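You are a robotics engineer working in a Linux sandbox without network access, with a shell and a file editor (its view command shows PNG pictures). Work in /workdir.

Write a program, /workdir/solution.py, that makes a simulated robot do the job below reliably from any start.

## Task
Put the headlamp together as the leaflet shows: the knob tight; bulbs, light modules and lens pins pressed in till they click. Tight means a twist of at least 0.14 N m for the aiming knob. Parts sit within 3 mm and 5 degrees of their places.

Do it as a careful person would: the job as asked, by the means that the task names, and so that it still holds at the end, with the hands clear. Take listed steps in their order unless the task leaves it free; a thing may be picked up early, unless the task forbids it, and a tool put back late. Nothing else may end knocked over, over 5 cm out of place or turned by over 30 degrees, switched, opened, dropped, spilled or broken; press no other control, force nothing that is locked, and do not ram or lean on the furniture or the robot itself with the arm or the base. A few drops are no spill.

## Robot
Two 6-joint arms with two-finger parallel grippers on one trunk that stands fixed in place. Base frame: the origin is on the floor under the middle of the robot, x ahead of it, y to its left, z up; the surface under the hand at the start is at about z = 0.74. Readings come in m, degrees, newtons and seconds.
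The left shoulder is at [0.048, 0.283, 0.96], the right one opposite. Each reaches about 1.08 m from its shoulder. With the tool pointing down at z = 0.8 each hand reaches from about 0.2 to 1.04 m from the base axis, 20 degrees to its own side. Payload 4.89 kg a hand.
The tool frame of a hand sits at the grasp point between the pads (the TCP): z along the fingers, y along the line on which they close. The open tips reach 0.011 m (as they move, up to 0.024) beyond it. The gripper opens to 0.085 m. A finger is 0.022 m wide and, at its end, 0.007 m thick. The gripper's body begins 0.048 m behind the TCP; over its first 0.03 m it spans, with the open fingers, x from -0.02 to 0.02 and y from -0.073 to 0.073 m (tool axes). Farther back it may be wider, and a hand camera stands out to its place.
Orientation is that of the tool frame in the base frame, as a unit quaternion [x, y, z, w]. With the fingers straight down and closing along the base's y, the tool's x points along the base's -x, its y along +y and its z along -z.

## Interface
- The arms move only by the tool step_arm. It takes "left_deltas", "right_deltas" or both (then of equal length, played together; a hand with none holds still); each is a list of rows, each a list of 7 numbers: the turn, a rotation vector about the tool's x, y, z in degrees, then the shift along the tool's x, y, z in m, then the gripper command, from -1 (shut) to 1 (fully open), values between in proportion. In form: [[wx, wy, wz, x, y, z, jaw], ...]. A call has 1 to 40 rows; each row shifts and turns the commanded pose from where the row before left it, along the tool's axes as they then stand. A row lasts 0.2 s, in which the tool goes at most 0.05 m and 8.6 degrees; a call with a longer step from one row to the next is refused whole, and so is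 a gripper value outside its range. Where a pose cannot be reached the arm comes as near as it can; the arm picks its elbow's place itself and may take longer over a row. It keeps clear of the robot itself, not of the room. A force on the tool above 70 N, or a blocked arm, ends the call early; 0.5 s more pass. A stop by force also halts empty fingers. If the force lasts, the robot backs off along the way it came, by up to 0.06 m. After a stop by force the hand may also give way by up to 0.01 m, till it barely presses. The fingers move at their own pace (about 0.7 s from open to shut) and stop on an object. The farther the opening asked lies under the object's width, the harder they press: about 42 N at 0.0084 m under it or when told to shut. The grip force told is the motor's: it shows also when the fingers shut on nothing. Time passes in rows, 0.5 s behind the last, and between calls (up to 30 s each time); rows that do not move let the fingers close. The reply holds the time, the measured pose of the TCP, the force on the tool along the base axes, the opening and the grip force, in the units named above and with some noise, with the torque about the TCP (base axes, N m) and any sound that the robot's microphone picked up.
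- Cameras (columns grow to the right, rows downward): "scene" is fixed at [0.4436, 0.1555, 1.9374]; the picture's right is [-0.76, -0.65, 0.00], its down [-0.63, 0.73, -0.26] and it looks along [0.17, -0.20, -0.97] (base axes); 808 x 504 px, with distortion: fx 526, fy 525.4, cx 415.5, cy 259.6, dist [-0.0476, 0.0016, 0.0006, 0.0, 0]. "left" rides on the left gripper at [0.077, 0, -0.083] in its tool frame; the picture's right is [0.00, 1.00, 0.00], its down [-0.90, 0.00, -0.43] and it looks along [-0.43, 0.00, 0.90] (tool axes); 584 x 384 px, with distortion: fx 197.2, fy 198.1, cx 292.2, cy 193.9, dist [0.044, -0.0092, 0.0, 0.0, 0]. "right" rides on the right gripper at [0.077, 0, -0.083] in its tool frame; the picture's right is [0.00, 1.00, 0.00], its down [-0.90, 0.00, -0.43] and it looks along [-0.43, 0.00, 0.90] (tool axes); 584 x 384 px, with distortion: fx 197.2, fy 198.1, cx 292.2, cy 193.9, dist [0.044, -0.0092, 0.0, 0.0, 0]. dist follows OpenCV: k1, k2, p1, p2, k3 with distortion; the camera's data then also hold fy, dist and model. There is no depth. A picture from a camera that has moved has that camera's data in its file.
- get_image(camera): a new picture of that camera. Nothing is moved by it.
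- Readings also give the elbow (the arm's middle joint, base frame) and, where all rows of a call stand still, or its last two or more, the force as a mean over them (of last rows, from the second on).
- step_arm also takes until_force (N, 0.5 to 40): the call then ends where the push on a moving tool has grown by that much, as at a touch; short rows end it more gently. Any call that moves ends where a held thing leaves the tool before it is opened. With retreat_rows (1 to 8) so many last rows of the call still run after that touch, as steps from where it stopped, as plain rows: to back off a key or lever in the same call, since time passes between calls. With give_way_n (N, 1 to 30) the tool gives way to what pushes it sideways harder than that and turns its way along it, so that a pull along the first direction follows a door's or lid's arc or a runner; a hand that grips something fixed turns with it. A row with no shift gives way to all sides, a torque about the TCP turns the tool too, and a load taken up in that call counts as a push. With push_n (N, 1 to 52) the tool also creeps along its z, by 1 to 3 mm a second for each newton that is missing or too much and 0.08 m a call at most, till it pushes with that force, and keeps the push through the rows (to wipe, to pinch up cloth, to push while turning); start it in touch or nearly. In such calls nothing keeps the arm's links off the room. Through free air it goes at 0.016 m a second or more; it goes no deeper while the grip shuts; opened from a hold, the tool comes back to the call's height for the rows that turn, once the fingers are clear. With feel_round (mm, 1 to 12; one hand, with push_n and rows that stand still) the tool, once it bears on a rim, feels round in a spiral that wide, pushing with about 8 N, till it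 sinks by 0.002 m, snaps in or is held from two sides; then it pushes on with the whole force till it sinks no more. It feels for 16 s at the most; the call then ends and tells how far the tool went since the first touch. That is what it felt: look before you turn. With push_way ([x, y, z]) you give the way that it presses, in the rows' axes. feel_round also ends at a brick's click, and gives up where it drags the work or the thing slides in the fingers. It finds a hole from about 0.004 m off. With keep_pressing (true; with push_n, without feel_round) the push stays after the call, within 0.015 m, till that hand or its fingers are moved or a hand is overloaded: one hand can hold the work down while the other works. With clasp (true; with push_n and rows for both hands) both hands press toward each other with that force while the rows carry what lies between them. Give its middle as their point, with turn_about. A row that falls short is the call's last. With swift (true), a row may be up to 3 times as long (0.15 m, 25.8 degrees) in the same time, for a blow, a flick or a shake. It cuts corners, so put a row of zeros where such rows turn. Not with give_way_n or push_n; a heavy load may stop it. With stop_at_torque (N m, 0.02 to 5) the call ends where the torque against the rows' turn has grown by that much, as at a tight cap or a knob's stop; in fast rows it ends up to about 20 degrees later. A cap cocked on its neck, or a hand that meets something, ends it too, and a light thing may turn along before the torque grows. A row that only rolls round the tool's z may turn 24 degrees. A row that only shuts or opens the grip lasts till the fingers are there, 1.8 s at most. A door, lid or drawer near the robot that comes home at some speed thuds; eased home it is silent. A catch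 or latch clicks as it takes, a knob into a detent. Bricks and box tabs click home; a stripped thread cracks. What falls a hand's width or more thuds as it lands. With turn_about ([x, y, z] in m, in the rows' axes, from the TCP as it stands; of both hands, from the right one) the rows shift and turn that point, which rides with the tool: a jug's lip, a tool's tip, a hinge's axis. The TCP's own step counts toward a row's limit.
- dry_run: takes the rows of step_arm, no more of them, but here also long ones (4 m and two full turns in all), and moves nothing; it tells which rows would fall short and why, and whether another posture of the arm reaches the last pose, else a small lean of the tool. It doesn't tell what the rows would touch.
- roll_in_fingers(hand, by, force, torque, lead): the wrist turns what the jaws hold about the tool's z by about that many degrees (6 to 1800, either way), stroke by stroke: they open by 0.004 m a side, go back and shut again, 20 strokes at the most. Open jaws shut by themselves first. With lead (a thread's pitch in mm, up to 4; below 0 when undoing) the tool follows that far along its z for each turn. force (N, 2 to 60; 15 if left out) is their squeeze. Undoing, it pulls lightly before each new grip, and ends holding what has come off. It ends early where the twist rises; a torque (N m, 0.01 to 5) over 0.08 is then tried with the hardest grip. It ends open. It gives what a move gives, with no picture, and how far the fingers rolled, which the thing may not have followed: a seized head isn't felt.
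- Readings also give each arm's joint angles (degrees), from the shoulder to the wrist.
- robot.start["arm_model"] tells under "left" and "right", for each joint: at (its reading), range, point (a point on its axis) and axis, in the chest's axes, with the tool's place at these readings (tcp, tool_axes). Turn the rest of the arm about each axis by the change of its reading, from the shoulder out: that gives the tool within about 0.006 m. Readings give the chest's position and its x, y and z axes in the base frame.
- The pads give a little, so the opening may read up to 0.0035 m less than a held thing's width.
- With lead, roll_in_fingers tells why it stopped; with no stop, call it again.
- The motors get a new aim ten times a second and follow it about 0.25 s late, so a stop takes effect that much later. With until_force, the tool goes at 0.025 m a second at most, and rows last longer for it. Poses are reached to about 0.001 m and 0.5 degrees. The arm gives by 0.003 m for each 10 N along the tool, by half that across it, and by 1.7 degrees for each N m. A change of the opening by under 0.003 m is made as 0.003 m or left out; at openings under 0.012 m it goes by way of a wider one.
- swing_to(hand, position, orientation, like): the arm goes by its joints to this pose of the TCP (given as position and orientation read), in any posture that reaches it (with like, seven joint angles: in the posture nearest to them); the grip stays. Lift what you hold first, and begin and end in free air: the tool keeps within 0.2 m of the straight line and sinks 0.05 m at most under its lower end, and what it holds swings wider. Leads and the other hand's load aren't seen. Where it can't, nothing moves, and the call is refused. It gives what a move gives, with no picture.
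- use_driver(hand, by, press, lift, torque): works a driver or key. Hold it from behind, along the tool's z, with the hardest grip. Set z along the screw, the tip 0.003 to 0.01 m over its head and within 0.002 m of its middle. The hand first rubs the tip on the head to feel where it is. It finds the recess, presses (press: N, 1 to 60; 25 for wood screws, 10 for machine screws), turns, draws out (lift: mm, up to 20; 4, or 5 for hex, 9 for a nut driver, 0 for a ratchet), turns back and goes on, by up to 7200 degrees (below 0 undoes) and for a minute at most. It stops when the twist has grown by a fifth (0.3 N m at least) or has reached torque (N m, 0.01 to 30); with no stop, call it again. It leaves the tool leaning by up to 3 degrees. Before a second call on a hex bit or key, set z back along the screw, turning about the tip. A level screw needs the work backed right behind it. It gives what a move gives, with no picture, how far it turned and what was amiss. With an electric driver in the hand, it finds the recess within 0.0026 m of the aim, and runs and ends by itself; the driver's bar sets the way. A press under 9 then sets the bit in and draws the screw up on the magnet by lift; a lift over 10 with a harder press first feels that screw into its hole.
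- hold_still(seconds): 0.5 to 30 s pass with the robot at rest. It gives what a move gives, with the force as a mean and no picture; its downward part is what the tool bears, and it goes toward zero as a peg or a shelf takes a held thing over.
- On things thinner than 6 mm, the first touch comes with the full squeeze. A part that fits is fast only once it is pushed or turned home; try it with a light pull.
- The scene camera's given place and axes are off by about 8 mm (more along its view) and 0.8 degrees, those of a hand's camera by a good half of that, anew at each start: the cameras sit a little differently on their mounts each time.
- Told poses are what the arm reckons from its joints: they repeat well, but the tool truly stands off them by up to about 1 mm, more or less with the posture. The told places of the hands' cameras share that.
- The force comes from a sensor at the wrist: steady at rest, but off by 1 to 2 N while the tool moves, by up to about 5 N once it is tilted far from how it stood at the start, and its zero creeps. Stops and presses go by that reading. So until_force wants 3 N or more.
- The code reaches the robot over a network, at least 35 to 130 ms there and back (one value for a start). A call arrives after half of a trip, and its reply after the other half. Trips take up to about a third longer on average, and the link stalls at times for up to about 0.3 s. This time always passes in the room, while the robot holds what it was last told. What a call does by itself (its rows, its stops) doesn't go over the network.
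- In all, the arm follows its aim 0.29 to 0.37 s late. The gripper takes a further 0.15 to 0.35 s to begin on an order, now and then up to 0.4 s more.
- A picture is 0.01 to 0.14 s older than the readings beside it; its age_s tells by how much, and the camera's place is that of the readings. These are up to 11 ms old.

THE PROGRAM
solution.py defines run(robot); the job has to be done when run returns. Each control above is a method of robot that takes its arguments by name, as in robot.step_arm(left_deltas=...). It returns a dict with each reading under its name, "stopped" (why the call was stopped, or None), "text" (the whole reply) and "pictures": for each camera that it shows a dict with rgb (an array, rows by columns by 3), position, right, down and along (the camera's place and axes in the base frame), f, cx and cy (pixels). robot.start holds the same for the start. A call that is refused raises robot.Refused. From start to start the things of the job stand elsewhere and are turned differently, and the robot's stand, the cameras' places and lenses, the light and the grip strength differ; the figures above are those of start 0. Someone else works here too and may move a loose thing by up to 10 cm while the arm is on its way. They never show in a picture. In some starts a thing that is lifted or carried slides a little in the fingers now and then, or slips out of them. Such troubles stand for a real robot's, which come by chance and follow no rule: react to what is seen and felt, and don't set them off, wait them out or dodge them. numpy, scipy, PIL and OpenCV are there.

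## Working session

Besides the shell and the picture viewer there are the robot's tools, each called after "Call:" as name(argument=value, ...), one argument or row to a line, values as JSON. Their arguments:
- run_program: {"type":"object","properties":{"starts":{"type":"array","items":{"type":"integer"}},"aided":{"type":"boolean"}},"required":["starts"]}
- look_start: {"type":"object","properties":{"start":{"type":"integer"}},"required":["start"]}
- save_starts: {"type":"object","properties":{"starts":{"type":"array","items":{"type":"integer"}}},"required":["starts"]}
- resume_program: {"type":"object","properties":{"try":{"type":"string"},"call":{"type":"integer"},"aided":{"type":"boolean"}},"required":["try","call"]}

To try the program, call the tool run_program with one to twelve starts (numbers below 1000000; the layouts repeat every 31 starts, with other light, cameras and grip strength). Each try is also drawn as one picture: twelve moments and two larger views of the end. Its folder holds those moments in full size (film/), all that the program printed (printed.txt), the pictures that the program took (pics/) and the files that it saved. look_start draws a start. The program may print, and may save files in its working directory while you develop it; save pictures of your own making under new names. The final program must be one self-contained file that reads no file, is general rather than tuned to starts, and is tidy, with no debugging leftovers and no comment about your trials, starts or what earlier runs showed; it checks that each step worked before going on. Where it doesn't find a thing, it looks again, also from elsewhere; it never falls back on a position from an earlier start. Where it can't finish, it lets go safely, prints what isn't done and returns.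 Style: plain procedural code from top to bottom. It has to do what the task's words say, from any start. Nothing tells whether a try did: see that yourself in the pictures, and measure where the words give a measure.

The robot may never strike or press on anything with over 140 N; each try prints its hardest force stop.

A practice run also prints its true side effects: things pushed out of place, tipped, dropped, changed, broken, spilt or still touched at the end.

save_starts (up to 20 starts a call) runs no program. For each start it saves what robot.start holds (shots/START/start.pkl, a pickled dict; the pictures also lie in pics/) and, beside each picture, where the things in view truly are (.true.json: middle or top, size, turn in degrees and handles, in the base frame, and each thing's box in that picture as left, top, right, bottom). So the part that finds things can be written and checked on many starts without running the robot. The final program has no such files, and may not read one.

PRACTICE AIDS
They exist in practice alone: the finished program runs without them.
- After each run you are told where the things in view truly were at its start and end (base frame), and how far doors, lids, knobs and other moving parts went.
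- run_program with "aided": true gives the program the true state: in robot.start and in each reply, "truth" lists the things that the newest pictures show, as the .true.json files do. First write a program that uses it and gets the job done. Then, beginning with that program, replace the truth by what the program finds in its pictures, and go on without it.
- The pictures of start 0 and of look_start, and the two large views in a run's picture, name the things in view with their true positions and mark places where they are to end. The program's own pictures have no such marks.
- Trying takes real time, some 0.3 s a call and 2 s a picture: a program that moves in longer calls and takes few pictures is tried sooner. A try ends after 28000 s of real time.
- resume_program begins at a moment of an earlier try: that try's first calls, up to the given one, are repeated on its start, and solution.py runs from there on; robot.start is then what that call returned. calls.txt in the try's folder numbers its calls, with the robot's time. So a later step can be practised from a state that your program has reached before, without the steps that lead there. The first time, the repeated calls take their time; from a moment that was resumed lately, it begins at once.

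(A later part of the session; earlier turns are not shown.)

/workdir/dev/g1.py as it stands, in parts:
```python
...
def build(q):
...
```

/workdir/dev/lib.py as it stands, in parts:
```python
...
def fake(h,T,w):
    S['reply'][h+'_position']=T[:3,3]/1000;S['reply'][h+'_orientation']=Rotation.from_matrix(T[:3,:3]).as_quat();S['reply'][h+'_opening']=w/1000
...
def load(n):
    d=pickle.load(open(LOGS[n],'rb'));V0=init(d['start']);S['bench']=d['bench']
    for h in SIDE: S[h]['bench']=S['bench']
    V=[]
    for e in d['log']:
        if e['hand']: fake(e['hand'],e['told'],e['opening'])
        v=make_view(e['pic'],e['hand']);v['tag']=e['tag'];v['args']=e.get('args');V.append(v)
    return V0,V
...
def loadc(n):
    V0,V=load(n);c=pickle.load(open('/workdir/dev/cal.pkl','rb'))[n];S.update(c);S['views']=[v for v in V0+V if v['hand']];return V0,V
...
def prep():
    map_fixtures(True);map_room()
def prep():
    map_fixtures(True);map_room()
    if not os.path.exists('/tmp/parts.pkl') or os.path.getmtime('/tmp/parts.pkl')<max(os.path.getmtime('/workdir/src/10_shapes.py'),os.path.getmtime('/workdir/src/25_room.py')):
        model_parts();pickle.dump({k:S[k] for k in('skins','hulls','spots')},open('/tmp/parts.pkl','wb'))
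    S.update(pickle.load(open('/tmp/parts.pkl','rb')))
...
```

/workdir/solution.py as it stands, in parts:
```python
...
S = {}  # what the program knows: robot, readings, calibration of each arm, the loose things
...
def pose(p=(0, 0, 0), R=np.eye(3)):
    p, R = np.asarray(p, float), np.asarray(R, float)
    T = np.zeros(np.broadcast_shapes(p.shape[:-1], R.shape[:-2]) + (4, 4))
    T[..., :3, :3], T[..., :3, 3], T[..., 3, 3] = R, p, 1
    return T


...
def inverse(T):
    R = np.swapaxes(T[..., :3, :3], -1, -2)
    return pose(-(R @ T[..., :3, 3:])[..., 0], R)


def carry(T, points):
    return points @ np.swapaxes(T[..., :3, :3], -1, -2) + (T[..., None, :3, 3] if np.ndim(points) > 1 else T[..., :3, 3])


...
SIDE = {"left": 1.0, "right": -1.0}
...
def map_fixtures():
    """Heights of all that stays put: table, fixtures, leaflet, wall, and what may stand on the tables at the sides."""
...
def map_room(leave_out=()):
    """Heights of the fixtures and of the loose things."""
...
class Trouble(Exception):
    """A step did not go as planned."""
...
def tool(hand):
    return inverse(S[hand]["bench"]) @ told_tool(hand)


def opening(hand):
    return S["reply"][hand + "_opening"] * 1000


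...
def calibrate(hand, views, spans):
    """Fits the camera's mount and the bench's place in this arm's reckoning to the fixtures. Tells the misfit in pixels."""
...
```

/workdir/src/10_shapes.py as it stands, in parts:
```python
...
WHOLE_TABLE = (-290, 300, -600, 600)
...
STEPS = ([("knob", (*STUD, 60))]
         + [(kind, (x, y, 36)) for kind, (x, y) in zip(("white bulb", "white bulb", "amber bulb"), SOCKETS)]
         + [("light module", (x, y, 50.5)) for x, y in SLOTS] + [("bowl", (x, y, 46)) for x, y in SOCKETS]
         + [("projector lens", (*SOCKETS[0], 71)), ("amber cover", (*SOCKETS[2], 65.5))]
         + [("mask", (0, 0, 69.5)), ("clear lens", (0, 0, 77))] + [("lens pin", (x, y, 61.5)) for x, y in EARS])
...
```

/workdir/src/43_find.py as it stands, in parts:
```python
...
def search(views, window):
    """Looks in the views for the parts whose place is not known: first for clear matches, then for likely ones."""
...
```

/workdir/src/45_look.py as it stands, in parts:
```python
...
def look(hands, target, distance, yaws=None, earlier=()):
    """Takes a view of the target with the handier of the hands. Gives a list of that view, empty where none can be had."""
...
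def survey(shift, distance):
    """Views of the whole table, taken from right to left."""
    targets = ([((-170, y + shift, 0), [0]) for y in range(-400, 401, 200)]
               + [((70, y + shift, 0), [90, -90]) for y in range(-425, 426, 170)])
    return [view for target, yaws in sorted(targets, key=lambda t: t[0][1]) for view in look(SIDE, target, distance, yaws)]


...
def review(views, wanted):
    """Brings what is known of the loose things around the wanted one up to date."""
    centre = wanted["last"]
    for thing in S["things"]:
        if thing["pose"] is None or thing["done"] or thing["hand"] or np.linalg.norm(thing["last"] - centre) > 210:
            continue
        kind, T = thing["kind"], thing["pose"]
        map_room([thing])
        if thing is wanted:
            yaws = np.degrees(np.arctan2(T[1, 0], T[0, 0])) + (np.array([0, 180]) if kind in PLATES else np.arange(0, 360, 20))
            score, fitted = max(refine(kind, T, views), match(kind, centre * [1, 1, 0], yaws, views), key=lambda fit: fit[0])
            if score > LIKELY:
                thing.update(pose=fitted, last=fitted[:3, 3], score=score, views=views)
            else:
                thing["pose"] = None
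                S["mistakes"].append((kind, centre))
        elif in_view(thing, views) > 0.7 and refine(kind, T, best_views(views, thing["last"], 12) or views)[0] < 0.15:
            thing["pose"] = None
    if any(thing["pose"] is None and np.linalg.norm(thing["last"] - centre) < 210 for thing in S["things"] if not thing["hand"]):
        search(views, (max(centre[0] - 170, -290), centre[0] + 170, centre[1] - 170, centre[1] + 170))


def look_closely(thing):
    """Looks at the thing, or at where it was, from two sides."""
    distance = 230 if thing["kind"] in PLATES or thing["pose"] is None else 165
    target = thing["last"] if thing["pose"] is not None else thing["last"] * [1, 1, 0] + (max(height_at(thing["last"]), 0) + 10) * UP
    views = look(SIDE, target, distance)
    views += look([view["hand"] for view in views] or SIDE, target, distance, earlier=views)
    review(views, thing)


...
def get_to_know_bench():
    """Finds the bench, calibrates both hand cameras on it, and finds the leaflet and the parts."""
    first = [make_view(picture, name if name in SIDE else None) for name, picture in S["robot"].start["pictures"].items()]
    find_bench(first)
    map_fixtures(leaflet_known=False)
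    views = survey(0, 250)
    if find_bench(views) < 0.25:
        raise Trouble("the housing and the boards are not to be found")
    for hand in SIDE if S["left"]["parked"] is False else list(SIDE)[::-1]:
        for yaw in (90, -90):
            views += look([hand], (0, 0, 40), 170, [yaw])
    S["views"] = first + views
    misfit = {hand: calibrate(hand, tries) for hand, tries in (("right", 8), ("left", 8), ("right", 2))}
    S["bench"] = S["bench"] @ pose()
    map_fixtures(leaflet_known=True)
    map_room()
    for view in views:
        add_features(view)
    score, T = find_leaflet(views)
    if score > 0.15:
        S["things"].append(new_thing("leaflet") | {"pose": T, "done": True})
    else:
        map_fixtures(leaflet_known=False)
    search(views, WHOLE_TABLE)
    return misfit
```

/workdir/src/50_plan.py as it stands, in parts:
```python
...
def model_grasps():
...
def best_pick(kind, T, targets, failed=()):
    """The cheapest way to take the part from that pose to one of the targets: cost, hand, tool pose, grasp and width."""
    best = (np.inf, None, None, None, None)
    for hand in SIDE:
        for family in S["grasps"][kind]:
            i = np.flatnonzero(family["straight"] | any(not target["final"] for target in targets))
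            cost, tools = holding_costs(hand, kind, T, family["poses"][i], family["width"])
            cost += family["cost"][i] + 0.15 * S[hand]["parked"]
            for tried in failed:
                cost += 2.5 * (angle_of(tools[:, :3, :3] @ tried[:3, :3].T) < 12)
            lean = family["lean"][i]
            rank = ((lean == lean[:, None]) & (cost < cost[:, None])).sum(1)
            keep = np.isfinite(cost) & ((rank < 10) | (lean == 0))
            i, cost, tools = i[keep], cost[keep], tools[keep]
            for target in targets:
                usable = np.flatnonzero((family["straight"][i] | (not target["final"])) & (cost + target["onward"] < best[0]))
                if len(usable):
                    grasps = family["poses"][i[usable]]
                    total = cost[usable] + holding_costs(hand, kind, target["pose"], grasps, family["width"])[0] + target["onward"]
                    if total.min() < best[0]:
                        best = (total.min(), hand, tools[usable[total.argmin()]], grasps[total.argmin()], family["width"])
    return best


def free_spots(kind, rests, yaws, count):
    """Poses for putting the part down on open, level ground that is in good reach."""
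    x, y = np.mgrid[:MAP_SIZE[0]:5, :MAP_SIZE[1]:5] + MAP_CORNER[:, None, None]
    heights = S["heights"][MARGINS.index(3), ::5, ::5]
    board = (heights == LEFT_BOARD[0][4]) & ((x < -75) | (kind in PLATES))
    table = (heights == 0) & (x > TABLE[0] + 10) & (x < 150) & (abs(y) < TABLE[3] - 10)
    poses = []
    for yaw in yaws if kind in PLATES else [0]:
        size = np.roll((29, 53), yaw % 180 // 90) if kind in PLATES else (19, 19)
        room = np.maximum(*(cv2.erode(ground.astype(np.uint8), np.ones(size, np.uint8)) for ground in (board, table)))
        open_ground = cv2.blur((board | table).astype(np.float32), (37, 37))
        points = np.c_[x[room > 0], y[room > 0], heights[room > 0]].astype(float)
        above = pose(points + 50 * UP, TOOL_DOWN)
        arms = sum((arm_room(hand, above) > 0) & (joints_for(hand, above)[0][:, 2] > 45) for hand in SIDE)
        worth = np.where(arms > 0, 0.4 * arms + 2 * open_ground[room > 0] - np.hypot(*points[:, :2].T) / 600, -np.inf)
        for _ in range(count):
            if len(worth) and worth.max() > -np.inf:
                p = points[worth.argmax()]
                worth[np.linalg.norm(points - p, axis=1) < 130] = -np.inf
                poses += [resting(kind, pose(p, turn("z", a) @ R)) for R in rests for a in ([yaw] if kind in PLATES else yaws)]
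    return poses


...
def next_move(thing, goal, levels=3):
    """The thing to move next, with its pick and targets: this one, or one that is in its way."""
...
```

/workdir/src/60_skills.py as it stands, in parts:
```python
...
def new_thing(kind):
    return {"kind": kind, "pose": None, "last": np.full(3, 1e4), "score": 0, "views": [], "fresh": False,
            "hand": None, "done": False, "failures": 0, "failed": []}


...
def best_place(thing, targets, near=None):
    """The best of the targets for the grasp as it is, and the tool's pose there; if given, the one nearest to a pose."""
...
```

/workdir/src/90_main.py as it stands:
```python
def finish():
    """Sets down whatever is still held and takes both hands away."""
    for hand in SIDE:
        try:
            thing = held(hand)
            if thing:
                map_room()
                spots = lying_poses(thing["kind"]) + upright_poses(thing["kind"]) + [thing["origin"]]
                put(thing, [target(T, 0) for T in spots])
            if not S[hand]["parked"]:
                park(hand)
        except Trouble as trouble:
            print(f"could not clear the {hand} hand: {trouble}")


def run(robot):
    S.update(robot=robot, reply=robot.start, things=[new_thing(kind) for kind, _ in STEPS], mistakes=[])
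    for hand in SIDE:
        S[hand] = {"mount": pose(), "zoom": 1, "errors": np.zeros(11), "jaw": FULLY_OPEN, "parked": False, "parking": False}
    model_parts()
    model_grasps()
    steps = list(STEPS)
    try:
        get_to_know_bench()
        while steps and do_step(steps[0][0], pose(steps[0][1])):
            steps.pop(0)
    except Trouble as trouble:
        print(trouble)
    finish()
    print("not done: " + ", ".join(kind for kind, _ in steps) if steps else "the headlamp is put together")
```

```bash
cd /workdir; cat dev/lib.py dev/collect.py dev/c8.py dev/out.sh dev/last.sh; ls runs; ls /tmp/things*.pkl
```

```text
import glob,pickle,sys,time,json,os
sys.path.insert(0,'/workdir/dev')
from mont import mont
for f in sorted(glob.glob('/workdir/src/[0-8]*.py')): exec(compile(open(f).read(),f,'exec'))
np.set_printoptions(precision=2,suppress=True,linewidth=170)
def init(start):
    S.clear();S['reply']=dict(start);S['things']=[];S['views']=[]
    for h in SIDE:
        S[h]={'mount':pose(),'zoom':1,'errors':np.zeros(11),'jaw':85,'parked':False,'parking':False}
    return [make_view(p,c if c in SIDE else None) for c,p in start['pictures'].items()]
def fake(h,T,w):
    S['reply'][h+'_position']=T[:3,3]/1000;S['reply'][h+'_orientation']=Rotation.from_matrix(T[:3,:3]).as_quat();S['reply'][h+'_opening']=w/1000
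LOGS={int(f.split('start')[-1].split('/')[0]):f for f in sorted(glob.glob('/workdir/runs/01[456]_*/log.pkl'))}
def load(n):
    d=pickle.load(open(LOGS[n],'rb'));V0=init(d['start']);S['bench']=d['bench']
    for h in SIDE: S[h]['bench']=S['bench']
    V=[]
    for e in d['log']:
        if e['hand']: fake(e['hand'],e['told'],e['opening'])
        v=make_view(e['pic'],e['hand']);v['tag']=e['tag'];v['args']=e.get('args');V.append(v)
    return V0,V
def truth(n):
    out={}
    for f in glob.glob(f'/workdir/shots/{n%31}/pics/000_*.true.json'):
        d=json.load(open(f))
        for t in (d if isinstance(d,list) else d.get('things',d.get('truth',[]))): out[t['name']+str(t['centre'])]=t
    return out
def bgr(a,g=.75): return (255*np.clip(a,0,1)**g).astype(np.uint8)[:,:,::-1].copy()
def ortho(v,x0,x1,y0,y1,z,res):
    xs,ys=np.arange(x1,x0,-res),np.arange(y1,y0,-res);uv=project(v,grid(xs,ys,[z])).reshape(len(xs),len(ys),2).astype(np.float32)
    return cv2.remap(v['rgb'],uv,None,cv2.INTER_CUBIC),cv2.remap(v['free'],uv,None,cv2.INTER_NEAREST)
def draw(v,shape,T,im,scale,col=(0,255,0),o=(0,0)):
    P,_=outline(shape,carry(inverse(T),eye_of(v)[:3,3]),2)
    for u in (project(v,carry(T,P))+.5-o)*scale-.5:
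        if abs(u).max()<1e4: cv2.circle(im,tuple(int(round(a)) for a in u),0,col,-1)
    return im
def loadc(n):
    V0,V=load(n);c=pickle.load(open('/workdir/dev/cal.pkl','rb'))[n];S.update(c);S['views']=[v for v in V0+V if v['hand']];return V0,V
def truth_bench(n):
    B=inverse(S['right']['bench']);y0=np.degrees(np.arctan2(B[1,0],B[0,0]));out=[]
    for t in truth(n).values(): out.append((t['name'],carry(B,np.array(t['centre'])*1000.),t['yaw']+y0,t['tilt']))
    return out
def crop(v,p,half=30,size=200,shape=None,T=None,g=1.0):
    p=np.array(p,float);E=eye_of(v);z=unit(p-E[:3,3]);x=unit(np.cross(E[:3,1],z));y=np.cross(z,x);d=np.linalg.norm(E[:3,3]-p)
    gg=np.linspace(-half,half,size);P=p+gg[None,:,None]*x+gg[:,None,None]*y
    im=bgr(cv2.remap(v['rgb'],project(v,P).astype(np.float32),None,cv2.INTER_LANCZOS4),g)
    if shape is not None:
        Q=carry(T,outline(shape,carry(inverse(T),E[:3,3]),half/14)[0])-E[:3,3];Q=Q*d/(Q@z)[:,None]
        for a,b in zip(Q@x,Q@y): cv2.circle(im,(int(round((a+half)/2/half*(size-1))),int(round((b+half)/2/half*(size-1)))),0,(255,0,255),-1)
    return im
def near_views(p,k,V=None):
    p=np.array(p,float);vs=[v for v in (V or S['views']) if in_sight(v,p[None]+[0,0,8])[0]]
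    return sorted(vs,key=lambda v:np.linalg.norm(eye_of(v)[:3,3]-p))[:k]
def prep():
    map_fixtures(True);map_room()
def prep():
    map_fixtures(True);map_room()
    if not os.path.exists('/tmp/parts.pkl') or os.path.getmtime('/tmp/parts.pkl')<max(os.path.getmtime('/workdir/src/10_shapes.py'),os.path.getmtime('/workdir/src/25_room.py')):
        model_parts();pickle.dump({k:S[k] for k in('skins','hulls','spots')},open('/tmp/parts.pkl','wb'))
    S.update(pickle.load(open('/tmp/parts.pkl','rb')))
NAMES={'headlamp mask':'mask','polished headlamp lens':'clear lens','reflector bowl':'bowl','running light module':'light module'}
def vs_truth(kind,T,tr):
    c=[t for t in tr if NAMES.get(t[0],t[0])==kind]
    if not c: return ''
    t=min(c,key=lambda t:np.linalg.norm(t[1]-T[:3,3]));d=T[:3,3]-t[1]
    return 'err %s tilt %d/%d'%(d.round(1),np.degrees(np.arccos(T[2,2])),t[3]) if np.linalg.norm(d)<25 else '--'
import pickle
def run(robot):
    S.update(robot=robot,reply=robot.start,things=[],views=[])
    act('hold_still',seconds=0.5)
    for h in SIDE:
        S[h]={'camera offset':np.zeros(3),'mount':pose(),'zoom':1,'errors':np.zeros(11),'jaw':85,'parked':False,'parking':False}
    V=[make_view(p,c if c in SIDE else None,85) for c,p in robot.start['pictures'].items()]
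    print('bench',find_bench(V),S['bench'][:3,3])
    for v in V:
        if v['hand']: calibrate(v['hand'],[v],(8,5,3,2))
    map_fixtures();map_room()
    log=[];get=robot.get_image
    def shot(h,tag,*a):
        try:
            map_room();T,cost=viewpoint(h,np.array(a[0],float),*a[1:])
            if cost==np.inf: print('none',h,a);return
            travel(h,T,85)
        except Trouble as e: print('TROUBLE',h,a,e,S['reply']['text'][-300:]);return
        p=get(camera=h)['pictures'][h];log.append(dict(pic=p,hand=h,tag=tag,args=a,cost=cost,told=told_tool(h),opening=opening(h)))

    plan={'left':[],'right':[]}
    for x,yaw,ys in((-170,0,(-400,-200,0,200,400)),(40,180,(400,200,0,-200,-400))):
        for y in ys:
            c={h:viewpoint(h,np.array([x,y,0.]),250,yaw)[1]-SIDE[h]*carry(S['bench'],np.array([x,y,0.]))[1]/300 for h in SIDE}
            plan[min(c,key=c.get)].append(((x,y,0),250,yaw,0))
    for h in SIDE:
        for a in plan[h]: shot(h,'survey',*a)
        if plan[h]:
            for a in(((0,0,40),170,90,0),((0,0,40),190,0,-20),((0,0,40),170,-90,0)): shot(h,'housing',*a)
    park('right');park('left')
    log.append(dict(pic=get(camera='scene')['pictures']['scene'],hand=None,tag='scene'))
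    pickle.dump(dict(log=log,start={k:v for k,v in robot.start.items()},bench=S['bench']),open('log.pkl','wb'))
exec(open('/workdir/dev/lib.py').read())
for n in map(int,sys.argv[1:]):
    V0,V=loadc(n);prep();tr=truth_bench(n);t=time.time()
    for v in S['views']: add_features(v)
    sc,T=find_leaflet([v for v in S['views'] if v.get('tag')!='survey' or v['args'][0][0]<0]);0 and print(n,'leaflet %.2f'%sc,carry(T,np.array([[-151.,208,0],[-151,-208,0]])).round().tolist(),'tilt %.1f'%np.degrees(np.arccos(T[2,2])),'%.1fs'%(time.time()-t))
    S['things']=[dict(kind='leaflet',pose=T,hand=None)]+[dict(kind=k,pose=None,hand=None) for k,_ in STEPS]
    search(S['views'],(-290,300,-600,600))
    for kind in list(PARTS)[1:]:
        out=[]
        for th in S['things']:
            if th['kind']!=kind: continue
            if th['pose'] is None: out.append('MISSING');continue
            T=th['pose'];c=[t for t in tr if NAMES.get(t[0],t[0])==kind];e=min([(np.linalg.norm(t[1]-T[:3,3]),t[3]) for t in c]+[(99,0)]);tl=np.degrees(np.arccos(T[2,2]))
            out.append('%.2f'%th['score']+('' if e[0]<1.6 and abs(tl-e[1])<6 else ' e%.1f t%d/%d'%(e[0],tl,e[1]) if e[0]<25 else ' t%d'%tl if kind in('knob','lens pin') else ' BAD%s'%T[:3,3].round()))
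        (kind in('bowl','knob')+BULBS or 'MISS' in str(out) or 'BAD' in str(out)) and print('  %s: %s'%(kind.split()[-1] if 'lens' not in kind else kind.split()[0],', '.join(out)),end=';')
    print(' <-',n,' %.0fs'%(time.time()-t))
    pickle.dump([{k:v for k,v in th.items() if 'stamp' not in k} for th in S['things']],open(f'/tmp/things{n}.pkl','wb'))
d=$(ls -d /workdir/runs/*/ | tail -1); echo $d; cut -c1-${1:-420} $d/printed.txt
# usage: last.sh cols scale crop(y0,y1,x0,x1) [which]
d=$(ls -d /workdir/runs/*/ | tail -1)
python3 - "$d" "$@" <<'P'
import sys,glob,cv2
sys.path.insert(0,'/workdir/dev')
from mont import mont
import numpy as np
d=sys.argv[1];cols=int(sys.argv[2]);sc=float(sys.argv[3]);c=eval(sys.argv[4]) if len(sys.argv)>4 else (0,999,0,999)
f=[x for x in sorted(glob.glob(d+'pics/*.png')) if not x.split('/')[-1].startswith('000')]
if len(sys.argv)>5: f=eval('f'+sys.argv[5])
ims=[]
f=[x for x in f if "scene" not in x]
for x in f:
    im=cv2.imread(x)
    if 'scene' not in x: im=cv2.rotate(im[c[0]:c[1],c[2]:c[3]],cv2.ROTATE_180)
    im=(255*(im/255.)**.75).astype(np.uint8);cv2.putText(im,x.split('/')[-1][:-4],(2,10),0,.35,(0,255,255));ims.append(im)
mont(ims,'/workdir/view/a.png',cols,sc);print(len(f))
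P
002_start1
004_start3
005_start5
006_start5
007_start5
008_start5
009_start5
010_start5
011_start5
012_start5
013_start5
014_start22
014_start30
014_start9
015_start0
015_start10
015_start12
015_start16
015_start19
015_start2
015_start28
015_start3
015_start4
/tmp/things0.pkl
/tmp/things10.pkl
/tmp/things12.pkl
/tmp/things16.pkl
/tmp/things19.pkl
/tmp/things2.pkl
/tmp/things22.pkl
/tmp/things28.pkl
/tmp/things3.pkl
/tmp/things30.pkl
/tmp/things4.pkl
/tmp/things9.pkl
```

```bash
cd /workdir; df -h . /tmp | cat; ls runs/015_start0 runs/015_start0/pics | head -30; head -20 runs/015_start0/calls.txt | cut -c1-200; python3 -c "
import json;print(json.load(open('/workdir/shots/0/pics/000_scene.true.json')))" | cut -c1-900; cat dev/mont.py
```

```text
Filesystem      Size  Used Avail Use% Mounted on
/dev/vda        252G  2.1G   80G   3% /
/dev/vda        252G  2.1G   80G   3% /
runs/015_start0:
calls.txt
film
film.png
log.pkl
pics
printed.txt
solution.py

runs/015_start0/pics:
000_left.json
000_left.png
000_right.json
000_right.png
000_scene.json
000_scene.png
006_left.json
006_left.png
009_left.json
009_left.png
012_left.json
012_left.png
016_left.json
016_left.png
019_left.json
019_left.png
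021_left.json
021_left.png
024_left.json
024_left.png
1 1.1 s hold_still
2 7.6 s step_arm
3 9.3 s step_arm
4 11.7 s step_arm
5 11.8 s get_image
6 13.9 s step_arm
7 14.0 s get_image
8 19.4 s step_arm
9 19.5 s get_image
10 28.2 s step_arm
11 29.8 s step_arm
12 29.9 s get_image
13 37.4 s step_arm
14 37.5 s get_image
15 41.1 s step_arm
16 41.2 s get_image
17 44.7 s step_arm
18 44.8 s get_image
19 50.4 s step_arm
20 53.5 s step_arm
{'time_s': 0.0, 'things': [{'name': 'reflector bowl', 'centre': [0.728, 0.123, 0.758], 'size': [0.058, 0.058, 0.036], 'yaw': -6.0, 'tilt': 0, 'foot_top_z': [0.74, 0.776], 'box': [315, 287, 341, 314]}, {'name': 'reflector bowl', 'centre': [0.864, 0.13, 0.758], 'size': [0.058, 0.058, 0.036], 'yaw': 83.0, 'tilt': 0, 'foot_top_z': [0.74, 0.776], 'box': [268, 252, 295, 278]}, {'name': 'reflector bowl', 'centre': [0.883, 0.026, 0.758], 'size': [0.058, 0.058, 0.036], 'yaw': 155.0, 'tilt': 0, 'foot_top_z': [0.74, 0.776], 'box': [295, 214, 321, 239]}, {'name': 'projector lens', 'centre': [0.677, 0.428, 0.753], 'size': [0.058, 0.058, 0.026], 'yaw': -37.0, 'tilt': 0, 'foot_top_z': [0.74, 0.766], 'box': [236, 410, 255, 428]}, {'name': 'amber cover', 'centre': [0.849, 0.268, 0.748], 'size': [0.058, 0.058, 0.015], 'yaw': -155.0, 'tilt': 0, 'foot_top_z': [0.74, 0.755]}, {'name': 'headlamp mask', 'centr
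import sys,cv2,numpy as np
def mont(files,out,cols=2,scale=1.0):
    ims=[cv2.imread(f) if isinstance(f,str) else f for f in files]
    ims=[cv2.resize(i,None,fx=scale,fy=scale,interpolation=cv2.INTER_CUBIC if scale>1 else cv2.INTER_AREA) for i in ims]
    h=max(i.shape[0] for i in ims);w=max(i.shape[1] for i in ims)
    rows=(len(ims)+cols-1)//cols
    M=np.zeros((rows*h,cols*w,3),np.uint8)
    for k,i in enumerate(ims):
        M[k//cols*h:k//cols*h+i.shape[0],k%cols*w:k%cols*w+i.shape[1]]=i
    cv2.imwrite(out,M)
if __name__=='__main__':
    mont(sys.argv[4:],sys.argv[1],int(sys.argv[2]),float(sys.argv[3]))
```

```bash
cd /workdir; cat > dev/trace.py <<'EOF'


# ---- practice tracing
import pickle as _pk, time as _tm, base64 as _b64, traceback as _tb, sys as _sys
np.set_printoptions(precision=1, suppress=True, linewidth=200)
_L = {"n": 0, "f": None, "views": {}, "snaps": [], "truth": [], "d": 0, "t0": _tm.time()}
_NAMES = {'headlamp mask': 'mask', 'polished headlamp lens': 'clear lens', 'reflector bowl': 'bowl', 'running light module': 'light module'}
def _log(*a):
    if _L["f"] is None: _L["f"] = open("trace.txt", "w")
    _L["f"].write("%4d %6.1f %4d " % (_L["n"], S["reply"].get("time_s", 0), _tm.time() - _L["t0"]) + " " * _L["d"] + " ".join(str(x) for x in a) + "\n"); _L["f"].flush()
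def _ps(T):
    if T is None: return "None"
    return "%s t%.0f y%.0f" % (T[:3, 3], np.degrees(np.arccos(np.clip(T[2, 2], -1, 1))), np.degrees(np.arctan2(T[1, 2], T[0, 2]) if abs(T[2, 2]) < .98 else np.arctan2(T[1, 0], T[0, 0])))
def _tr(kind, T, hand="right"):
    c = [(carry(inverse(S[hand]["bench"]), np.array(t["centre"]) * 1000.), t) for t in _L["truth"] if _NAMES.get(t["name"], t["name"]) == kind]
    if not c or T is None: return ""
    p, t = min(c, key=lambda c: np.linalg.norm(c[0] - T[:3, 3]))
    return "<err %s tilt %s>" % (T[:3, 3] - p, t.get("tilt"))
def _th(t):
    return "%s#%d %s s%.2f %s" % (t["kind"], [i for i, o in enumerate(S["things"]) if o is t][0], _ps(t["pose"]), t["score"], _tr(t["kind"], t["pose"]))
def _light(x):
    if isinstance(x, dict):
        if "rgb" in x and "K" in x: return ("VIEW", x.get("id"))
        for i, t in enumerate(S["things"]):
            if x is t: return ("THING", i)
        return {k: _light(v) for k, v in x.items()}
    if isinstance(x, (list, tuple)): return type(x)(_light(v) for v in x)
    return x
def _snap(name, args):
    st = {k: _light(S[k]) for k in ("bench", "left", "right", "mistakes", "hands", "leaflet known") if k in S}
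    st["things"] = [{k: _light(v) for k, v in t.items() if "stamp" not in k} for t in S["things"]]
    st["reply"] = {k: v for k, v in S["reply"].items() if k not in ("pictures", "arm_model")}
    _L["snaps"].append(_pk.dumps(dict(n=_L["n"], name=name, args=_light(args), state=st, truth=_L["truth"])))
def _save():
    _pk.dump(dict(views=_L["views"], snaps=_L["snaps"]), open("snaps.pkl", "wb"))
_act = act
def act(control, **a):
    _L["n"] += 1
    try: r = _act(control, **a)
    except Trouble as e:
        _log("REFUSED", control, e); raise
    if r.get("truth"): _L["truth"] = r["truth"]
    hand = a.get("hand") or ("left" if "left_deltas" in a else "right")
    opts = {k: (len(v) if "deltas" in k else v) for k, v in a.items() if k not in ("push_way", "hand")}
    T = tool(hand) if "bench" in S[hand] else pose()
    extra = [l for l in r["text"].split("\n") if any(w in l for w in ("heard", "felt", "sank", "short", "rolled")) and "stopped" not in l]
    _log(".", hand[0], *opts.values() if len(opts) == 1 else [opts], "->", T[:3, 3], "lean %.1f" % np.degrees(np.arccos(min(1, -T[2, 2]))), "w%.1f" % opening(hand), "F", np.array(r[hand + "_contact_force"]), (r["stopped"] or "")[:230], *extra)
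    return r
_mv = make_view
def make_view(picture, hand):
    v = _mv(picture, hand); v["id"] = (_L["n"], hand)
    _L["views"][v["id"]] = dict(pic={k: x for k, x in picture.items() if k != "rgb"}, reply={k: x for k, x in S["reply"].items() if hand and k.startswith(hand)})
    return v
class _Robot:
    def __init__(s, r): s.r = r
    def __getattr__(s, k): return getattr(s.r, k)
    def get_image(s, **a):
        _L["n"] += 1; r = s.r.get_image(**a)
        if r.get("truth"): _L["truth"] = r["truth"]
        _log("* picture", a["camera"]); return r
def _wrap(name, before=None, after=None, snap=True):
    if name not in globals(): return
    f = globals()[name]
    def g(*a, **k):
        if snap: _snap(name, a)
        _log(">", name, before(*a, **k) if before else ""); _L["d"] += 1
        try: r = f(*a, **k)
        except Trouble as e:
            _L["d"] -= 1; _log("!", name, e); raise
        _L["d"] -= 1
        if after: _log("<", name, after(r, *a))
        return r
    globals()[name] = g
_gr = lambda G: "g%s lean %.1f" % (G[:3, 3], np.degrees(np.arctan2(-G[0, 2], -G[2, 2])) if abs(G[1, 2]) < abs(G[0, 2]) else np.degrees(np.arctan2(-G[1, 2], -G[2, 2])))
_wrap("calibrate", lambda h, t: h, lambda r, h, t: "%.2f %s" % (r, S[h]["errors"]))
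_wrap("search", lambda v, w: "%d views %s" % (len(v), np.array(w)), lambda r, v, w: "".join("\n        " + _th(t) for t in S["things"] if not t["done"] and not t["hand"] and (t["pose"] is None or w == WHOLE_TABLE)))
_wrap("review", lambda v, t: _th(t), lambda r, v, t: _th(t))
_wrap("do_step", lambda k, g, *a: "%s %s" % (k, g[:3, 3]), lambda r, *a: (_save(), r)[1])
_wrap("next_move", lambda t, *a: _th(t), lambda r, *a: "%s cost %.1f %s %s w%s tool %s; targets %s" % (r[0]["kind"], r[1][0], r[1][1], _gr(r[1][3]), r[1][4], _ps(r[1][2]), np.array([t["onward"] for t in r[2]])))
_wrap("pick", lambda t, *a: _th(t), lambda r, t, *a: _th(t))
_wrap("check_grasp", lambda t, *a: _gr(t["grasp"]), lambda r, t, *a: "%s %s" % (_gr(t["grasp"]), _tr(t["kind"], tool(t["hand"]) @ inverse(t["grasp"]), t["hand"])))
_wrap("best_place", None, lambda r, *a: "%s final %s tool %s" % (_ps(r[0]["pose"]), r[0]["final"], _ps(r[1])))
_wrap("put", None, lambda r, t, *a: "%s %s" % (r, _th(t)))
_wrap("descend", lambda h, g, *a, **k: g[:3, 3], lambda r, *a: "%s %.1f" % r, snap=False)
_wrap("inspect", None, lambda r, t, *a: "%s %s" % (t["done"], _th(t)))
_wrap("finish")
_print = print
def print(*a):
    _log("PRINT", *a); _print("[%d]" % _L["n"], *a)
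_run = run
def run(robot):
    try:
        if _RESUME:
            st = _pk.loads(_b64.b64decode(_RESUME)); _L["n"] = st["n"]
            def resumed():
                S.update({k: v for k, v in st["state"].items() if k != "reply"})
                for t in S["things"]: t["views"] = []
                map_fixtures(True); map_room()
            globals()["get_to_know_bench"] = resumed
            del STEPS[:sum(t["done"] and t["kind"] != "leaflet" for t in st["state"]["things"])]
        if _STEPS: del STEPS[_STEPS:]
        _run(_Robot(robot))
    except Exception:
        _log(_tb.format_exc()); _print(_tb.format_exc()[-700:])
    finally:
        _save(); _print("calls", _L["n"], "real", int(_tm.time() - _L["t0"]))
EOF
cat > dev/build.sh <<'EOF'
# usage: build.sh [steps [run call]]  -> traced solution.py ; build.sh final -> clean one
cd /workdir
if [ "$1" = final ]; then cat src/[0-9]*.py > solution.py; exit; fi
(cat src/[0-9]*.py dev/trace.py; echo "_STEPS = ${1:-0}"; python3 - "$2" "$3" <<'P'
import sys,pickle,base64,glob
if sys.argv[1]:
    d=glob.glob('/workdir/runs/%s*'%sys.argv[1])[0]
    s=[b for b in pickle.load(open(d+'/snaps.pkl','rb'))['snaps'] if pickle.loads(b)['n']==int(sys.argv[2])]
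    print('_RESUME = %r'%base64.b64encode(s[-1]).decode())
else: print('_RESUME = None')
P
) > solution.py
python3 -c "import solution" && echo built
EOF
python3 - <<'EOF'
import re
p='/workdir/src/45_look.py';s=open(p).read()
s=s.replace('''    for hand in SIDE if S["left"]["parked"] is False else list(SIDE)[::-1]:
        for yaw in (90, -90):
            views += look([hand], (0, 0, 40), 170, [yaw])
    S["views"] = first + views
    misfit = {hand: calibrate(hand, tries) for hand, tries in (("right", 8), ("left", 8), ("right", 2))}
    S["bench"] = S["bench"] @ pose()
''','''    for hand in sorted(SIDE, key=lambda hand: S[hand]["parked"]):
        for yaw in (90, -90):
            views += look([hand], (0, 0, 40), 170, [yaw])
    S["views"] = first + views
    misfit = {hand: calibrate(hand, tries) for hand, tries in (("right", 8), ("left", 8), ("right", 2))}
    S["hands"] = [hand for hand in SIDE if sum(view["hand"] == hand for view in views) > 2 and misfit[hand] < 0.58]
    if not S["hands"]:
        raise Trouble("the pictures of the fixtures do not fit together")
    views = [view for view in views if view["hand"] in S["hands"]]
''').replace('''    search(views, WHOLE_TABLE)
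    return misfit
''','''    search(views, WHOLE_TABLE)
''').replace('look(SIDE,','look(S["hands"],').replace('for view in views] or SIDE','for view in views] or S["hands"]').replace('score=score, views=views)','score=score, views=views, fresh=True)')
open(p,'w').write(s)
p='/workdir/src/50_plan.py';s=open(p).read()
s=s.replace('''    for hand in SIDE:
        for family''','''    for hand in S["hands"]:
        for family''').replace('> 45) for hand in SIDE)','> 45) for hand in S["hands"])')
open(p,'w').write(s)
p='/workdir/src/60_skills.py';s=open(p).read()
s=s.replace('look(SIDE,','look(S["hands"],')
open(p,'w').write(s)
p='/workdir/src/90_main.py';s=open(p).read()
s=s.replace('mistakes=[])','mistakes=[], hands=list(SIDE))')
open(p,'w').write(s)
EOF
bash dev/build.sh
cat > dev/p1.py <<'EOF'
exec(open('/workdir/dev/lib.py').read())
for n in map(int,sys.argv[1:]):
    V0,V=loadc(n);prep();t=time.time();model_grasps();S['mistakes']=[];S['hands']=['right'] if n in(9,19) else list(SIDE)
    if n==int(sys.argv[1]): print({k:[len(f['poses']) for f in v] for k,v in S['grasps'].items()},time.time()-t)
    S['things']=[new_thing(t['kind'])|t|{'fresh':True,'done':t['kind']=='leaflet'} for t in pickle.load(open(f'/tmp/things{n}.pkl','rb'))]
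    for t in S['things']:
        if t['pose'] is not None: t['last']=t['pose'][:3,3]
    for kind,goal in STEPS:
        c=[t for t in S['things'] if t['kind']==kind and not t['done']];th=c[0]
        if th['pose'] is not None:
          for it in range(5):
            t0=time.time()
            try:
                o,best,targets=next_move(th,pose(goal))
                o.update(hand=best[1],grasp=best[3],width=best[4]);fake(best[1],S[best[1]]['bench']@best[2],best[4])
                aim,T=best_place(o,targets)
            except Trouble as e: print(n,kind,'TROUBLE',e,th['pose'][:3,3]);o['hand']=None;break
            G=best[3]
            print(n,kind,'' if o is th else 'BLOCK '+o['kind'],o['pose'][:3,3].round(),'t%d'%np.degrees(np.arccos(o['pose'][2,2])),'cost %.1f'%best[0],best[1],'w%d'%best[4],'g',G[:3,3].round(1),'lean %d'%np.degrees(np.arccos(-G[2,2])),'pick tilt %d'%np.degrees(np.arccos(-best[2][2,2])),'->','FINAL' if aim['final'] else aim['pose'][:3,3].round(),'%.1fs'%(time.time()-t0))
            o.update(hand=None,pose=aim['pose'],last=aim['pose'][:3,3])
            if aim['final']: break
        th.update(pose=pose(goal),last=np.array(goal,float),done=True)
EOF
python3 dev/p1.py 0
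```

```text
built
{'knob': [1468], 'white bulb': [482], 'amber bulb': [482], 'lens pin': [1476], 'light module': [1500, 1512], 'bowl': [1492], 'amber cover': [1492], 'projector lens': [1496], 'mask': [6], 'clear lens': [24]} 0.12923288345336914
0 knob  [-122. -142.   10.] t179 cost 9.4 right w26 g [ 12.7   0.  -16.8] lean 135 pick tilt 45 -> [-170.  225.   31.] 2.5s
0 knob  [-170.  225.   31.] t90 cost 5.2 left w26 g [-14.8   0.   14.4] lean 59 pick tilt 30 -> [-170.  355.   28.] 0.2s
0 knob  [-170.  355.   28.] t0 cost 1.6 right w26 g [ 0.  0. 15.] lean 0 pick tilt 0 -> FINAL 0.0s
0 white bulb TROUBLE the white bulb cannot be taken where it lies [-126.43  164.35    8.08]
0 white bulb  [ 15. 477.   8.] t92 cost 5.4 left w13 g [-19.1   0.   20. ] lean 45 pick tilt 47 -> [-60. 215.  26.] 0.4s
0 white bulb  [-60. 215.  26.] t0 cost 0.6 left w13 g [ 0.  0. 27.] lean 0 pick tilt 0 -> FINAL 0.2s
0 amber bulb  [-269.  337.    8.] t95 cost 6.2 left w13 g [-20.1   0.   21.1] lean 45 pick tilt 50 -> [-60. 215.  26.] 0.4s
0 amber bulb  [-60. 215.  26.] t0 cost 0.8 left w13 g [ 0.  0. 27.] lean 0 pick tilt 0 -> FINAL 0.2s
0 light module  [  95. -152.    8.] t90 cost 9.8 right w26 g [-18.5   0.   14. ] lean 90 pick tilt 0 -> [-170.  225.   25.] 0.8s
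0 light module  [-170.  225.   25.] t90 cost 5.9 left w26 g [-21.2   0.   23.3] lean 59 pick tilt 30 -> [-158. -220.   30.] 0.2s
0 light module  [-158. -220.   30.] t0 cost 0.5 right w26 g [ 0.  0. 26.] lean 0 pick tilt 0 -> FINAL 0.0s
0 light module TROUBLE the light module cannot be taken where it lies [-246.15 -368.17    6.39]
0 light module TROUBLE the light module cannot be taken where it lies [-255.03 -208.83    6.78]
0 light module  [-218. -148.    7.] t89 cost 6.2 right w26 g [21.   0.  14.6] lean 59 pick tilt 29 -> [-158. -358.   30.] 0.2s
0 light module  [-158. -358.   30.] t0 cost 0.4 right w26 g [ 0.  0. 26.] lean 0 pick tilt 0 -> FINAL 0.0s
0 bowl  [128.  56.  18.] t0 cost 0.9 left w58 g [-5.  0. 21.] lean 0 pick tilt 0 -> FINAL 0.1s
0 bowl  [109. 160.  18.] t0 cost 0.2 left w58 g [ 0.  0. 24.] lean 0 pick tilt 0 -> FINAL 0.1s
0 bowl  [-27. 153.  18.] t0 cost 0.6 left w58 g [-2.5  0.  24. ] lean 0 pick tilt 0 -> FINAL 0.1s
0 projector lens  [-78. 458.  14.] t2 cost 1.2 left w58 g [ 5.  -0.  13.5] lean 0 pick tilt 2 -> FINAL 0.1s
0 amber cover  [ 94. 298.   7.] t1 cost 1.4 left w58 g [-5.  0. 20.] lean 0 pick tilt 1 -> FINAL 0.1s
0 mask  [-168.    4.   17.] t0 cost 1.1 right w46 g [-35.5   0.   20. ] lean 0 pick tilt 0 -> FINAL 0.0s
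0 clear lens  [  38. -348.   25.] t5 cost 0.4 right w24 g [80.  70.   5.1] lean 0 pick tilt 5 -> FINAL 0.0s
0 lens pin TROUBLE the lens pin cannot be taken where it lies [-115.7  -249.88    7.36]
0 lens pin  [-120. -375.    7.] t87 cost 7.5 right w16 g [-18.2   0.   27.1] lean 29 pick tilt 57 -> [-205. -220.   19.] 0.6s
0 lens pin  [-205. -220.   19.] t0 cost 1.0 right w16 g [ 5.   0.  30.9] lean 0 pick tilt 0 -> FINAL 0.2s
0 lens pin  [-227. -477.    8.] t87 cost 5.7 right w16 g [-15.3   0.   27. ] lean 29 pick tilt 57 -> [-205. -220.   19.] 0.6s
0 lens pin  [-205. -220.   19.] t0 cost 1.1 right w16 g [-5.   0.  30.9] lean 0 pick tilt 0 -> FINAL 0.2s
0 lens pin  [-173. -489.    8.] t87 cost 5.8 right w16 g [-19.    0.   21.5] lean 59 pick tilt 27 -> [-205. -220.   19.] 0.6s
0 lens pin  [-205. -220.   19.] t0 cost 1.0 right w16 g [-5.   0.  30.9] lean 0 pick tilt 0 -> FINAL 0.2s
```

Call:
run_program(
  starts=[5],
  aided=true,
)

```text
start 5: the program ran to its end; ended at 454 s after 118 calls; force stops 0; side effects: none; picture: runs/016_start5/film.png
truly, at the start (base frame, m): reflector bowl middle [0.552, 0.509, 0.758], turned 137.0 degrees; reflector bowl middle [0.821, 0.336, 0.758], turned -69.0 degrees; reflector bowl middle [0.673, 0.529, 0.758], turned -82.0 degrees; projector lens middle [0.715, 0.222, 0.763], turned -99.0 degrees; amber cover middle [0.474, 0.222, 0.748], turned 130.0 degrees; headlamp mask middle [0.53, 0.07, 0.756], turned -90.0 degrees; polished headlamp lens middle [0.705, -0.255, 0.77], turned -90.0 degrees; white bulb middle [0.651, 0.224, 0.75], turned 44.0 degrees; white bulb middle [0.472, 0.433, 0.748], turned -103.0 degrees; amber bulb middle [0.805, 0.047, 0.748], turned -108.0 degrees; running light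 module middle [0.449, -0.305, 0.747], turned 174.0 degrees; running light module middle [0.615, 0.068, 0.747], turned -144.0 degrees; running light module middle [0.441, -0.228, 0.747], turned 133.0 degrees; running light module middle [0.447, -0.147, 0.747], turned -97.0 degrees; lens pin middle [0.844, -0.224, 0.748], turned -14.0 degrees; lens pin middle [0.582, -0.129, 0.748], turned -95.0 degrees
truly, at the end (base frame, m): reflector bowl middle [0.552, 0.509, 0.758], turned 137.0 degrees; reflector bowl middle [0.821, 0.336, 0.758], turned -69.0 degrees; reflector bowl middle [0.673, 0.529, 0.758], turned -82.0 degrees; projector lens middle [0.715, 0.222, 0.763], turned -99.0 degrees; amber cover middle [0.474, 0.222, 0.748], turned 130.0 degrees; headlamp mask middle [0.53, 0.07, 0.756], turned -90.0 degrees; polished headlamp lens middle [0.705, -0.255, 0.77], turned -90.0 degrees; white bulb middle [0.651, 0.224, 0.75], turned 44.0 degrees; white bulb middle [0.472, 0.433, 0.748], turned -103.0 degrees; amber bulb middle [0.805, 0.047, 0.748], turned -108.0 degrees; running light module middle [0.449, -0.305, 0.747], turned 174.0 degrees; running light module middle [0.615, 0.068, 0.747], turned -144.0 degrees; running light module middle [0.441, -0.228, 0.747], turned 133.0 degrees; running light module middle [0.447, -0.147, 0.747], turned -97.0 degrees; lens pin middle [0.844, -0.224, 0.748], turned -14.0 degrees; lens pin middle [0.582, -0.129, 0.748], turned -95.0 degrees
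[39] knob: the knob is not where it was
[49] knob: the knob is not where it was
[55] knob: the knob is not where it was
[61] knob: the knob is not where it was
[116] white bulb: the white bulb cannot be taken where it lies
[116] white bulb: the white bulb cannot be taken where it lies
[116] white bulb: the white bulb cannot be taken where it lies
[116] white bulb: the white bulb cannot be taken where it lies
[116] white bulb: the white bulb cannot be taken where it lies
[116] white bulb: the white bulb cannot be taken where it lies
[116] white bulb: the white bulb cannot be taken where it lies
[116] white bulb: the white bulb cannot be taken where it lies
[116] white bulb: the white bulb cannot be taken where it lies
[116] white bulb: the white bulb cannot be taken where it lies
[116] white bulb: the white bulb cannot be taken where it lies
[116] white bulb: the white bulb cannot be taken where it lies
[116] white bulb: the white bulb cannot be taken where it lies
[116] white bulb: the white bulb cannot be taken where it lies
[118] not done: white bulb, white bulb, amber bulb, light module, light module, light module, light module, bowl, bowl, bowl, projector lens, amber cover, mask, clear lens, lens pin, lens pin, lens pin, lens pin
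calls 118 real 520
```

```bash
cd /workdir; cut -c1-230 runs/016_start5/trace.txt | grep -v "  \. \| \. [lr] " | head -120
```

```text
   3    9.8   11 * picture right
   5   14.2   14 * picture right
   7   18.7   18 * picture right
   9   21.5   21 * picture right
  11   25.2   24 * picture right
  13   29.6   27 * picture right
  16   39.8   34 * picture left
  18   44.3   38 * picture left
  20   48.0   41 * picture left
  22   51.6   44 * picture left
  24   55.2   46 * picture left
  26   63.7   54 * picture left
  28   69.5   58 * picture left
  31   80.1   64 * picture right
  33   85.9   68 * picture right
  33   85.9   69 > calibrate right
  33   85.9   76 < calibrate 0.39 [-0.1  0.3 -0.2 -0.4  1.2 -0.   0.   0.1 -0.2  0.  -0. ]
  33   85.9   76 > calibrate left
  33   85.9   82 < calibrate 0.43 [-0.5  0.1  0.1  5.   2.1 -2.1  0.  -0.7 -0.5  0.   0. ]
  33   85.9   82 > calibrate right
  33   85.9   84 < calibrate 0.39 [-0.1  0.3 -0.2 -0.4  1.2 -0.1  0.   0.1 -0.2  0.  -0. ]
  33   85.9   87 > search 15 views [-290  300 -600  600]
  33   85.9  112 < search 
        knob#0 [-250.2 -171.    10.1] t0 y1 s0.70 
        white bulb#1 [195.4 582.1   8.8] t96 y2 s0.49 <err [428.6 219.    0.8] tilt 96>
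        white bulb#2 [-233.1  363.2    8.8] t96 y-42 s0.44 <err [0.1 0.2 0.8] tilt 96>
        amber bulb#3 [100.2 -22.5   8.7] t96 y-47 s0.40 <err [0.3 0.3 0.7] tilt 96>
        light module#4 [-257.3 -216.9    7.1] t90 y173 s0.62 <err [0.7 0.1 0.1] tilt 90>
        light module#5 [-255.9 -375.5    7. ] t90 y84 s0.54 <err [ 0.1 -0.5 -0. ] tilt 90>
        light module#6 [-89.8  -2.2   7. ] t90 y126 s0.54 <err [ 0.3 -0.3  0. ] tilt 90>
        light module#7 [-264.2 -297.9    7. ] t90 y43 s0.54 <err [-0.2  0.   0. ] tilt 90>
        bowl#8 [-31.8 458.8  17.9] t0 y2 s0.55 <err [ 0.5 -0.3 -0. ] tilt 0>
        bowl#9 [116.2 265.8  17.9] t0 y2 s0.54 <err [ 0.4 -0.4 -0.1] tilt 0>
        bowl#10 [-153.1  438.7   18. ] t0 y-1 s0.53 <err [ 0.2 -0.4  0. ] tilt 0>
        projector lens#11 [  8.6 152.7  21. ] t0 y-0 s0.60 <err [-1.2  0.6 -2. ] tilt 4>
        amber cover#12 [-230.4  152.3    7.5] t0 y4 s0.63 <err [ 0.7  0.3 -0.5] tilt 0>
        mask#13 [-174.9   -0.3   16.9] t0 y-0 s0.80 <err [ 0.2 -0.4  0.9] tilt 0>
        clear lens#14 [   0.1 -325.    30.6] t0 y0 s0.56 <err [ 0.1 -0.2  0.6] tilt 0>
        lens pin#15 [ 138.4 -293.2    8. ] t90 y166 s0.68 <err [-0.7  0.6 -0. ] tilt 90>
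        lens pin#16 [-180.6 -152.7    8. ] t90 y-163 s0.62 <err [-57.6  46.2   0. ] tilt 90>
        lens pin#17 [-123.1 -199.2    8. ] t90 y84 s0.60 <err [-0.1 -0.3  0. ] tilt 90>
        lens pin#18 [-272.3  -91.8    8. ] t90 y66 s0.55 <err [-149.3  107.1    0. ] tilt 90>
  33   85.9  112 > do_step knob [   0. -147.   60.]
  35  118.7  131  * picture right
  37  121.0  134  * picture right
  37  121.0  134  > review knob#0 [-250.2 -171.    10.1] t0 y1 s0.70 
  37  121.0  134  < review knob#0 [-250.1 -171.2   10. ] t0 y1 s0.78 
  37  121.0  134  > next_move knob#0 [-250.1 -171.2   10. ] t0 y1 s0.78 
  37  121.0  134  < next_move knob cost 0.1 right g[ 0.  0. 18.] lean -0.0 w26 tool [-250.1 -171.2   28. ] t180 y96; targets [0]
  37  121.0  134  > pick knob#0 [-250.1 -171.2   10. ] t0 y1 s0.78 
  39  123.6  137   * picture right
  39  123.6  137  ! pick the knob is not where it was
  39  123.6  137  PRINT knob: the knob is not where it was
  41  125.9  140  * picture right
  43  128.2  143  * picture right
  43  128.2  143  > review knob#0 [-250.1 -171.2   10. ] t0 y1 s0.78 
  43  128.2  144   > search 2 views [-290.   -80.1 -341.2   -1.2]
  43  128.2  144   < search 
  43  128.2  144  < review knob#0 [-223.6 -156.4   10. ] t0 y0 s0.67 
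  45  131.4  147  * picture right
  47  133.7  150  * picture right
  47  133.7  150  > review knob#0 [-223.6 -156.4   10. ] t0 y0 s0.67 
  47  133.7  150  < review knob#0 [-223.7 -156.6   10. ] t0 y1 s0.79 
  47  133.7  150  > next_move knob#0 [-223.7 -156.6   10. ] t0 y1 s0.79 
  47  133.7  150  < next_move knob cost 0.2 right g[ 0.  0. 18.] lean -0.0 w26 tool [-223.7 -156.5   28. ] t180 y146; targets [0]
  47  133.7  150  > pick knob#0 [-223.7 -156.6   10. ] t0 y1 s0.79 
  49  137.2  154   * picture right
  49  137.2  154  ! pick the knob is not where it was
  49  137.2  154  PRINT knob: the knob is not where it was
  51  139.5  156  * picture right
  53  141.8  159  * picture right
  53  141.8  159  > review knob#0 [-223.7 -156.6   10. ] t0 y1 s0.79 
  53  141.8  160  < review knob#0 [-223.4 -156.5   10. ] t0 y1 s0.74 
  53  141.8  160  > next_move knob#0 [-223.4 -156.5   10. ] t0 y1 s0.74 
  53  141.8  160  < next_move knob cost 0.2 right g[ 0.  0. 18.] lean -0.0 w26 tool [-223.4 -156.5   28. ] t180 y149; targets [0]
  53  141.8  160  > pick knob#0 [-223.4 -156.5   10. ] t0 y1 s0.74 
  55  144.4  162   * picture right
  55  144.4  163  ! pick the knob is not where it was
  55  144.4  163  PRINT knob: the knob is not where it was
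  57  146.1  164  * picture right
  59  148.3  167  * picture right
  59  148.3  167  > review knob#0 [-223.4 -156.5   10. ] t0 y1 s0.74 
  59  148.3  167  < review knob#0 [-223.5 -156.5   10. ] t0 y1 s0.76 
  59  148.3  167  > next_move knob#0 [-223.5 -156.5   10. ] t0 y1 s0.76 
  59  148.3  167  < next_move knob cost 0.2 right g[ 0.  0. 18.] lean -0.0 w26 tool [-223.5 -156.5   28. ] t180 y149; targets [0]
  59  148.3  167  > pick knob#0 [-223.5 -156.5   10. ] t0 y1 s0.76 
  61  151.0  171   * picture right
  61  151.0  171  ! pick the knob is not where it was
  61  151.0  171  PRINT knob: the knob is not where it was
  63  153.3  173  * picture right
  65  155.6  176  * picture right
  65  155.6  176  > review knob#0 [-223.5 -156.5   10. ] t0 y1 s0.76 
  65  155.6  176  < review knob#0 [-223.6 -156.5   10. ] t0 y1 s0.76 
  65  155.6  176  > next_move knob#0 [-223.6 -156.5   10. ] t0 y1 s0.76 
  65  155.6  177  < next_move knob cost 0.2 right g[ 0.  0. 18.] lean -0.0 w26 tool [-223.6 -156.5   28. ] t180 y147; targets [0]
  65  155.6  177  > pick knob#0 [-223.6 -156.5   10. ] t0 y1 s0.76 
  67  158.3  179   * picture right
  67  158.3  180   > descend [-223.6 -156.5   28.1]
  68  162.1  182   < descend False -0.4
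  72  167.4  187  < pick knob#0 [-223.6 -156.5   10.1] t0 y1 s0.76 
  72  167.4  187  > put 
  72  167.4  187   > best_place 
  72  167.4  187   < best_place [   0. -147.   67.] t0 y0 final True tool [   0. -147.   85.] t180 y100
  74  171.7  192   > check_grasp g[ 0.  0. 18.] lean -0.0
  75  171.7  193    * picture right
  75  171.7  193   < check_grasp g[ 0.2 -0.  18.2] lean -0.2 
  75  171.7  193   > best_place 
  75  171.7  193   < best_place [   0. -147.   67.] t0 y0 final True tool [   0.  -147.2   85.2] t180 y100
  78  174.6  196   > descend [   0.  -147.2   85.2]
  79  177.5  199   < descend True 3.8
  99  380.4  401  < put True knob#0 [   0.  -146.5   67.1] t0 y-81 s0.76 
  99  380.4  401  > inspect 
 101  382.0  403   * picture right
 103  384.2  405   * picture right
 103  384.2  405  < inspect True knob#0 [   0. -147.   60.] t0 y0 s0.76 
 103  384.2  405 < do_step True
 103  384.2  405 > do_step white bulb [17. 74. 36.]
 106  393.4  411  * picture left
 108  397.5  414  * picture left
 108  397.5  414  > review white bulb#1 [195.4 582.1   8.8] t96 y2 s0.49 <err [428.6 219.    0.8] tilt 96>
```

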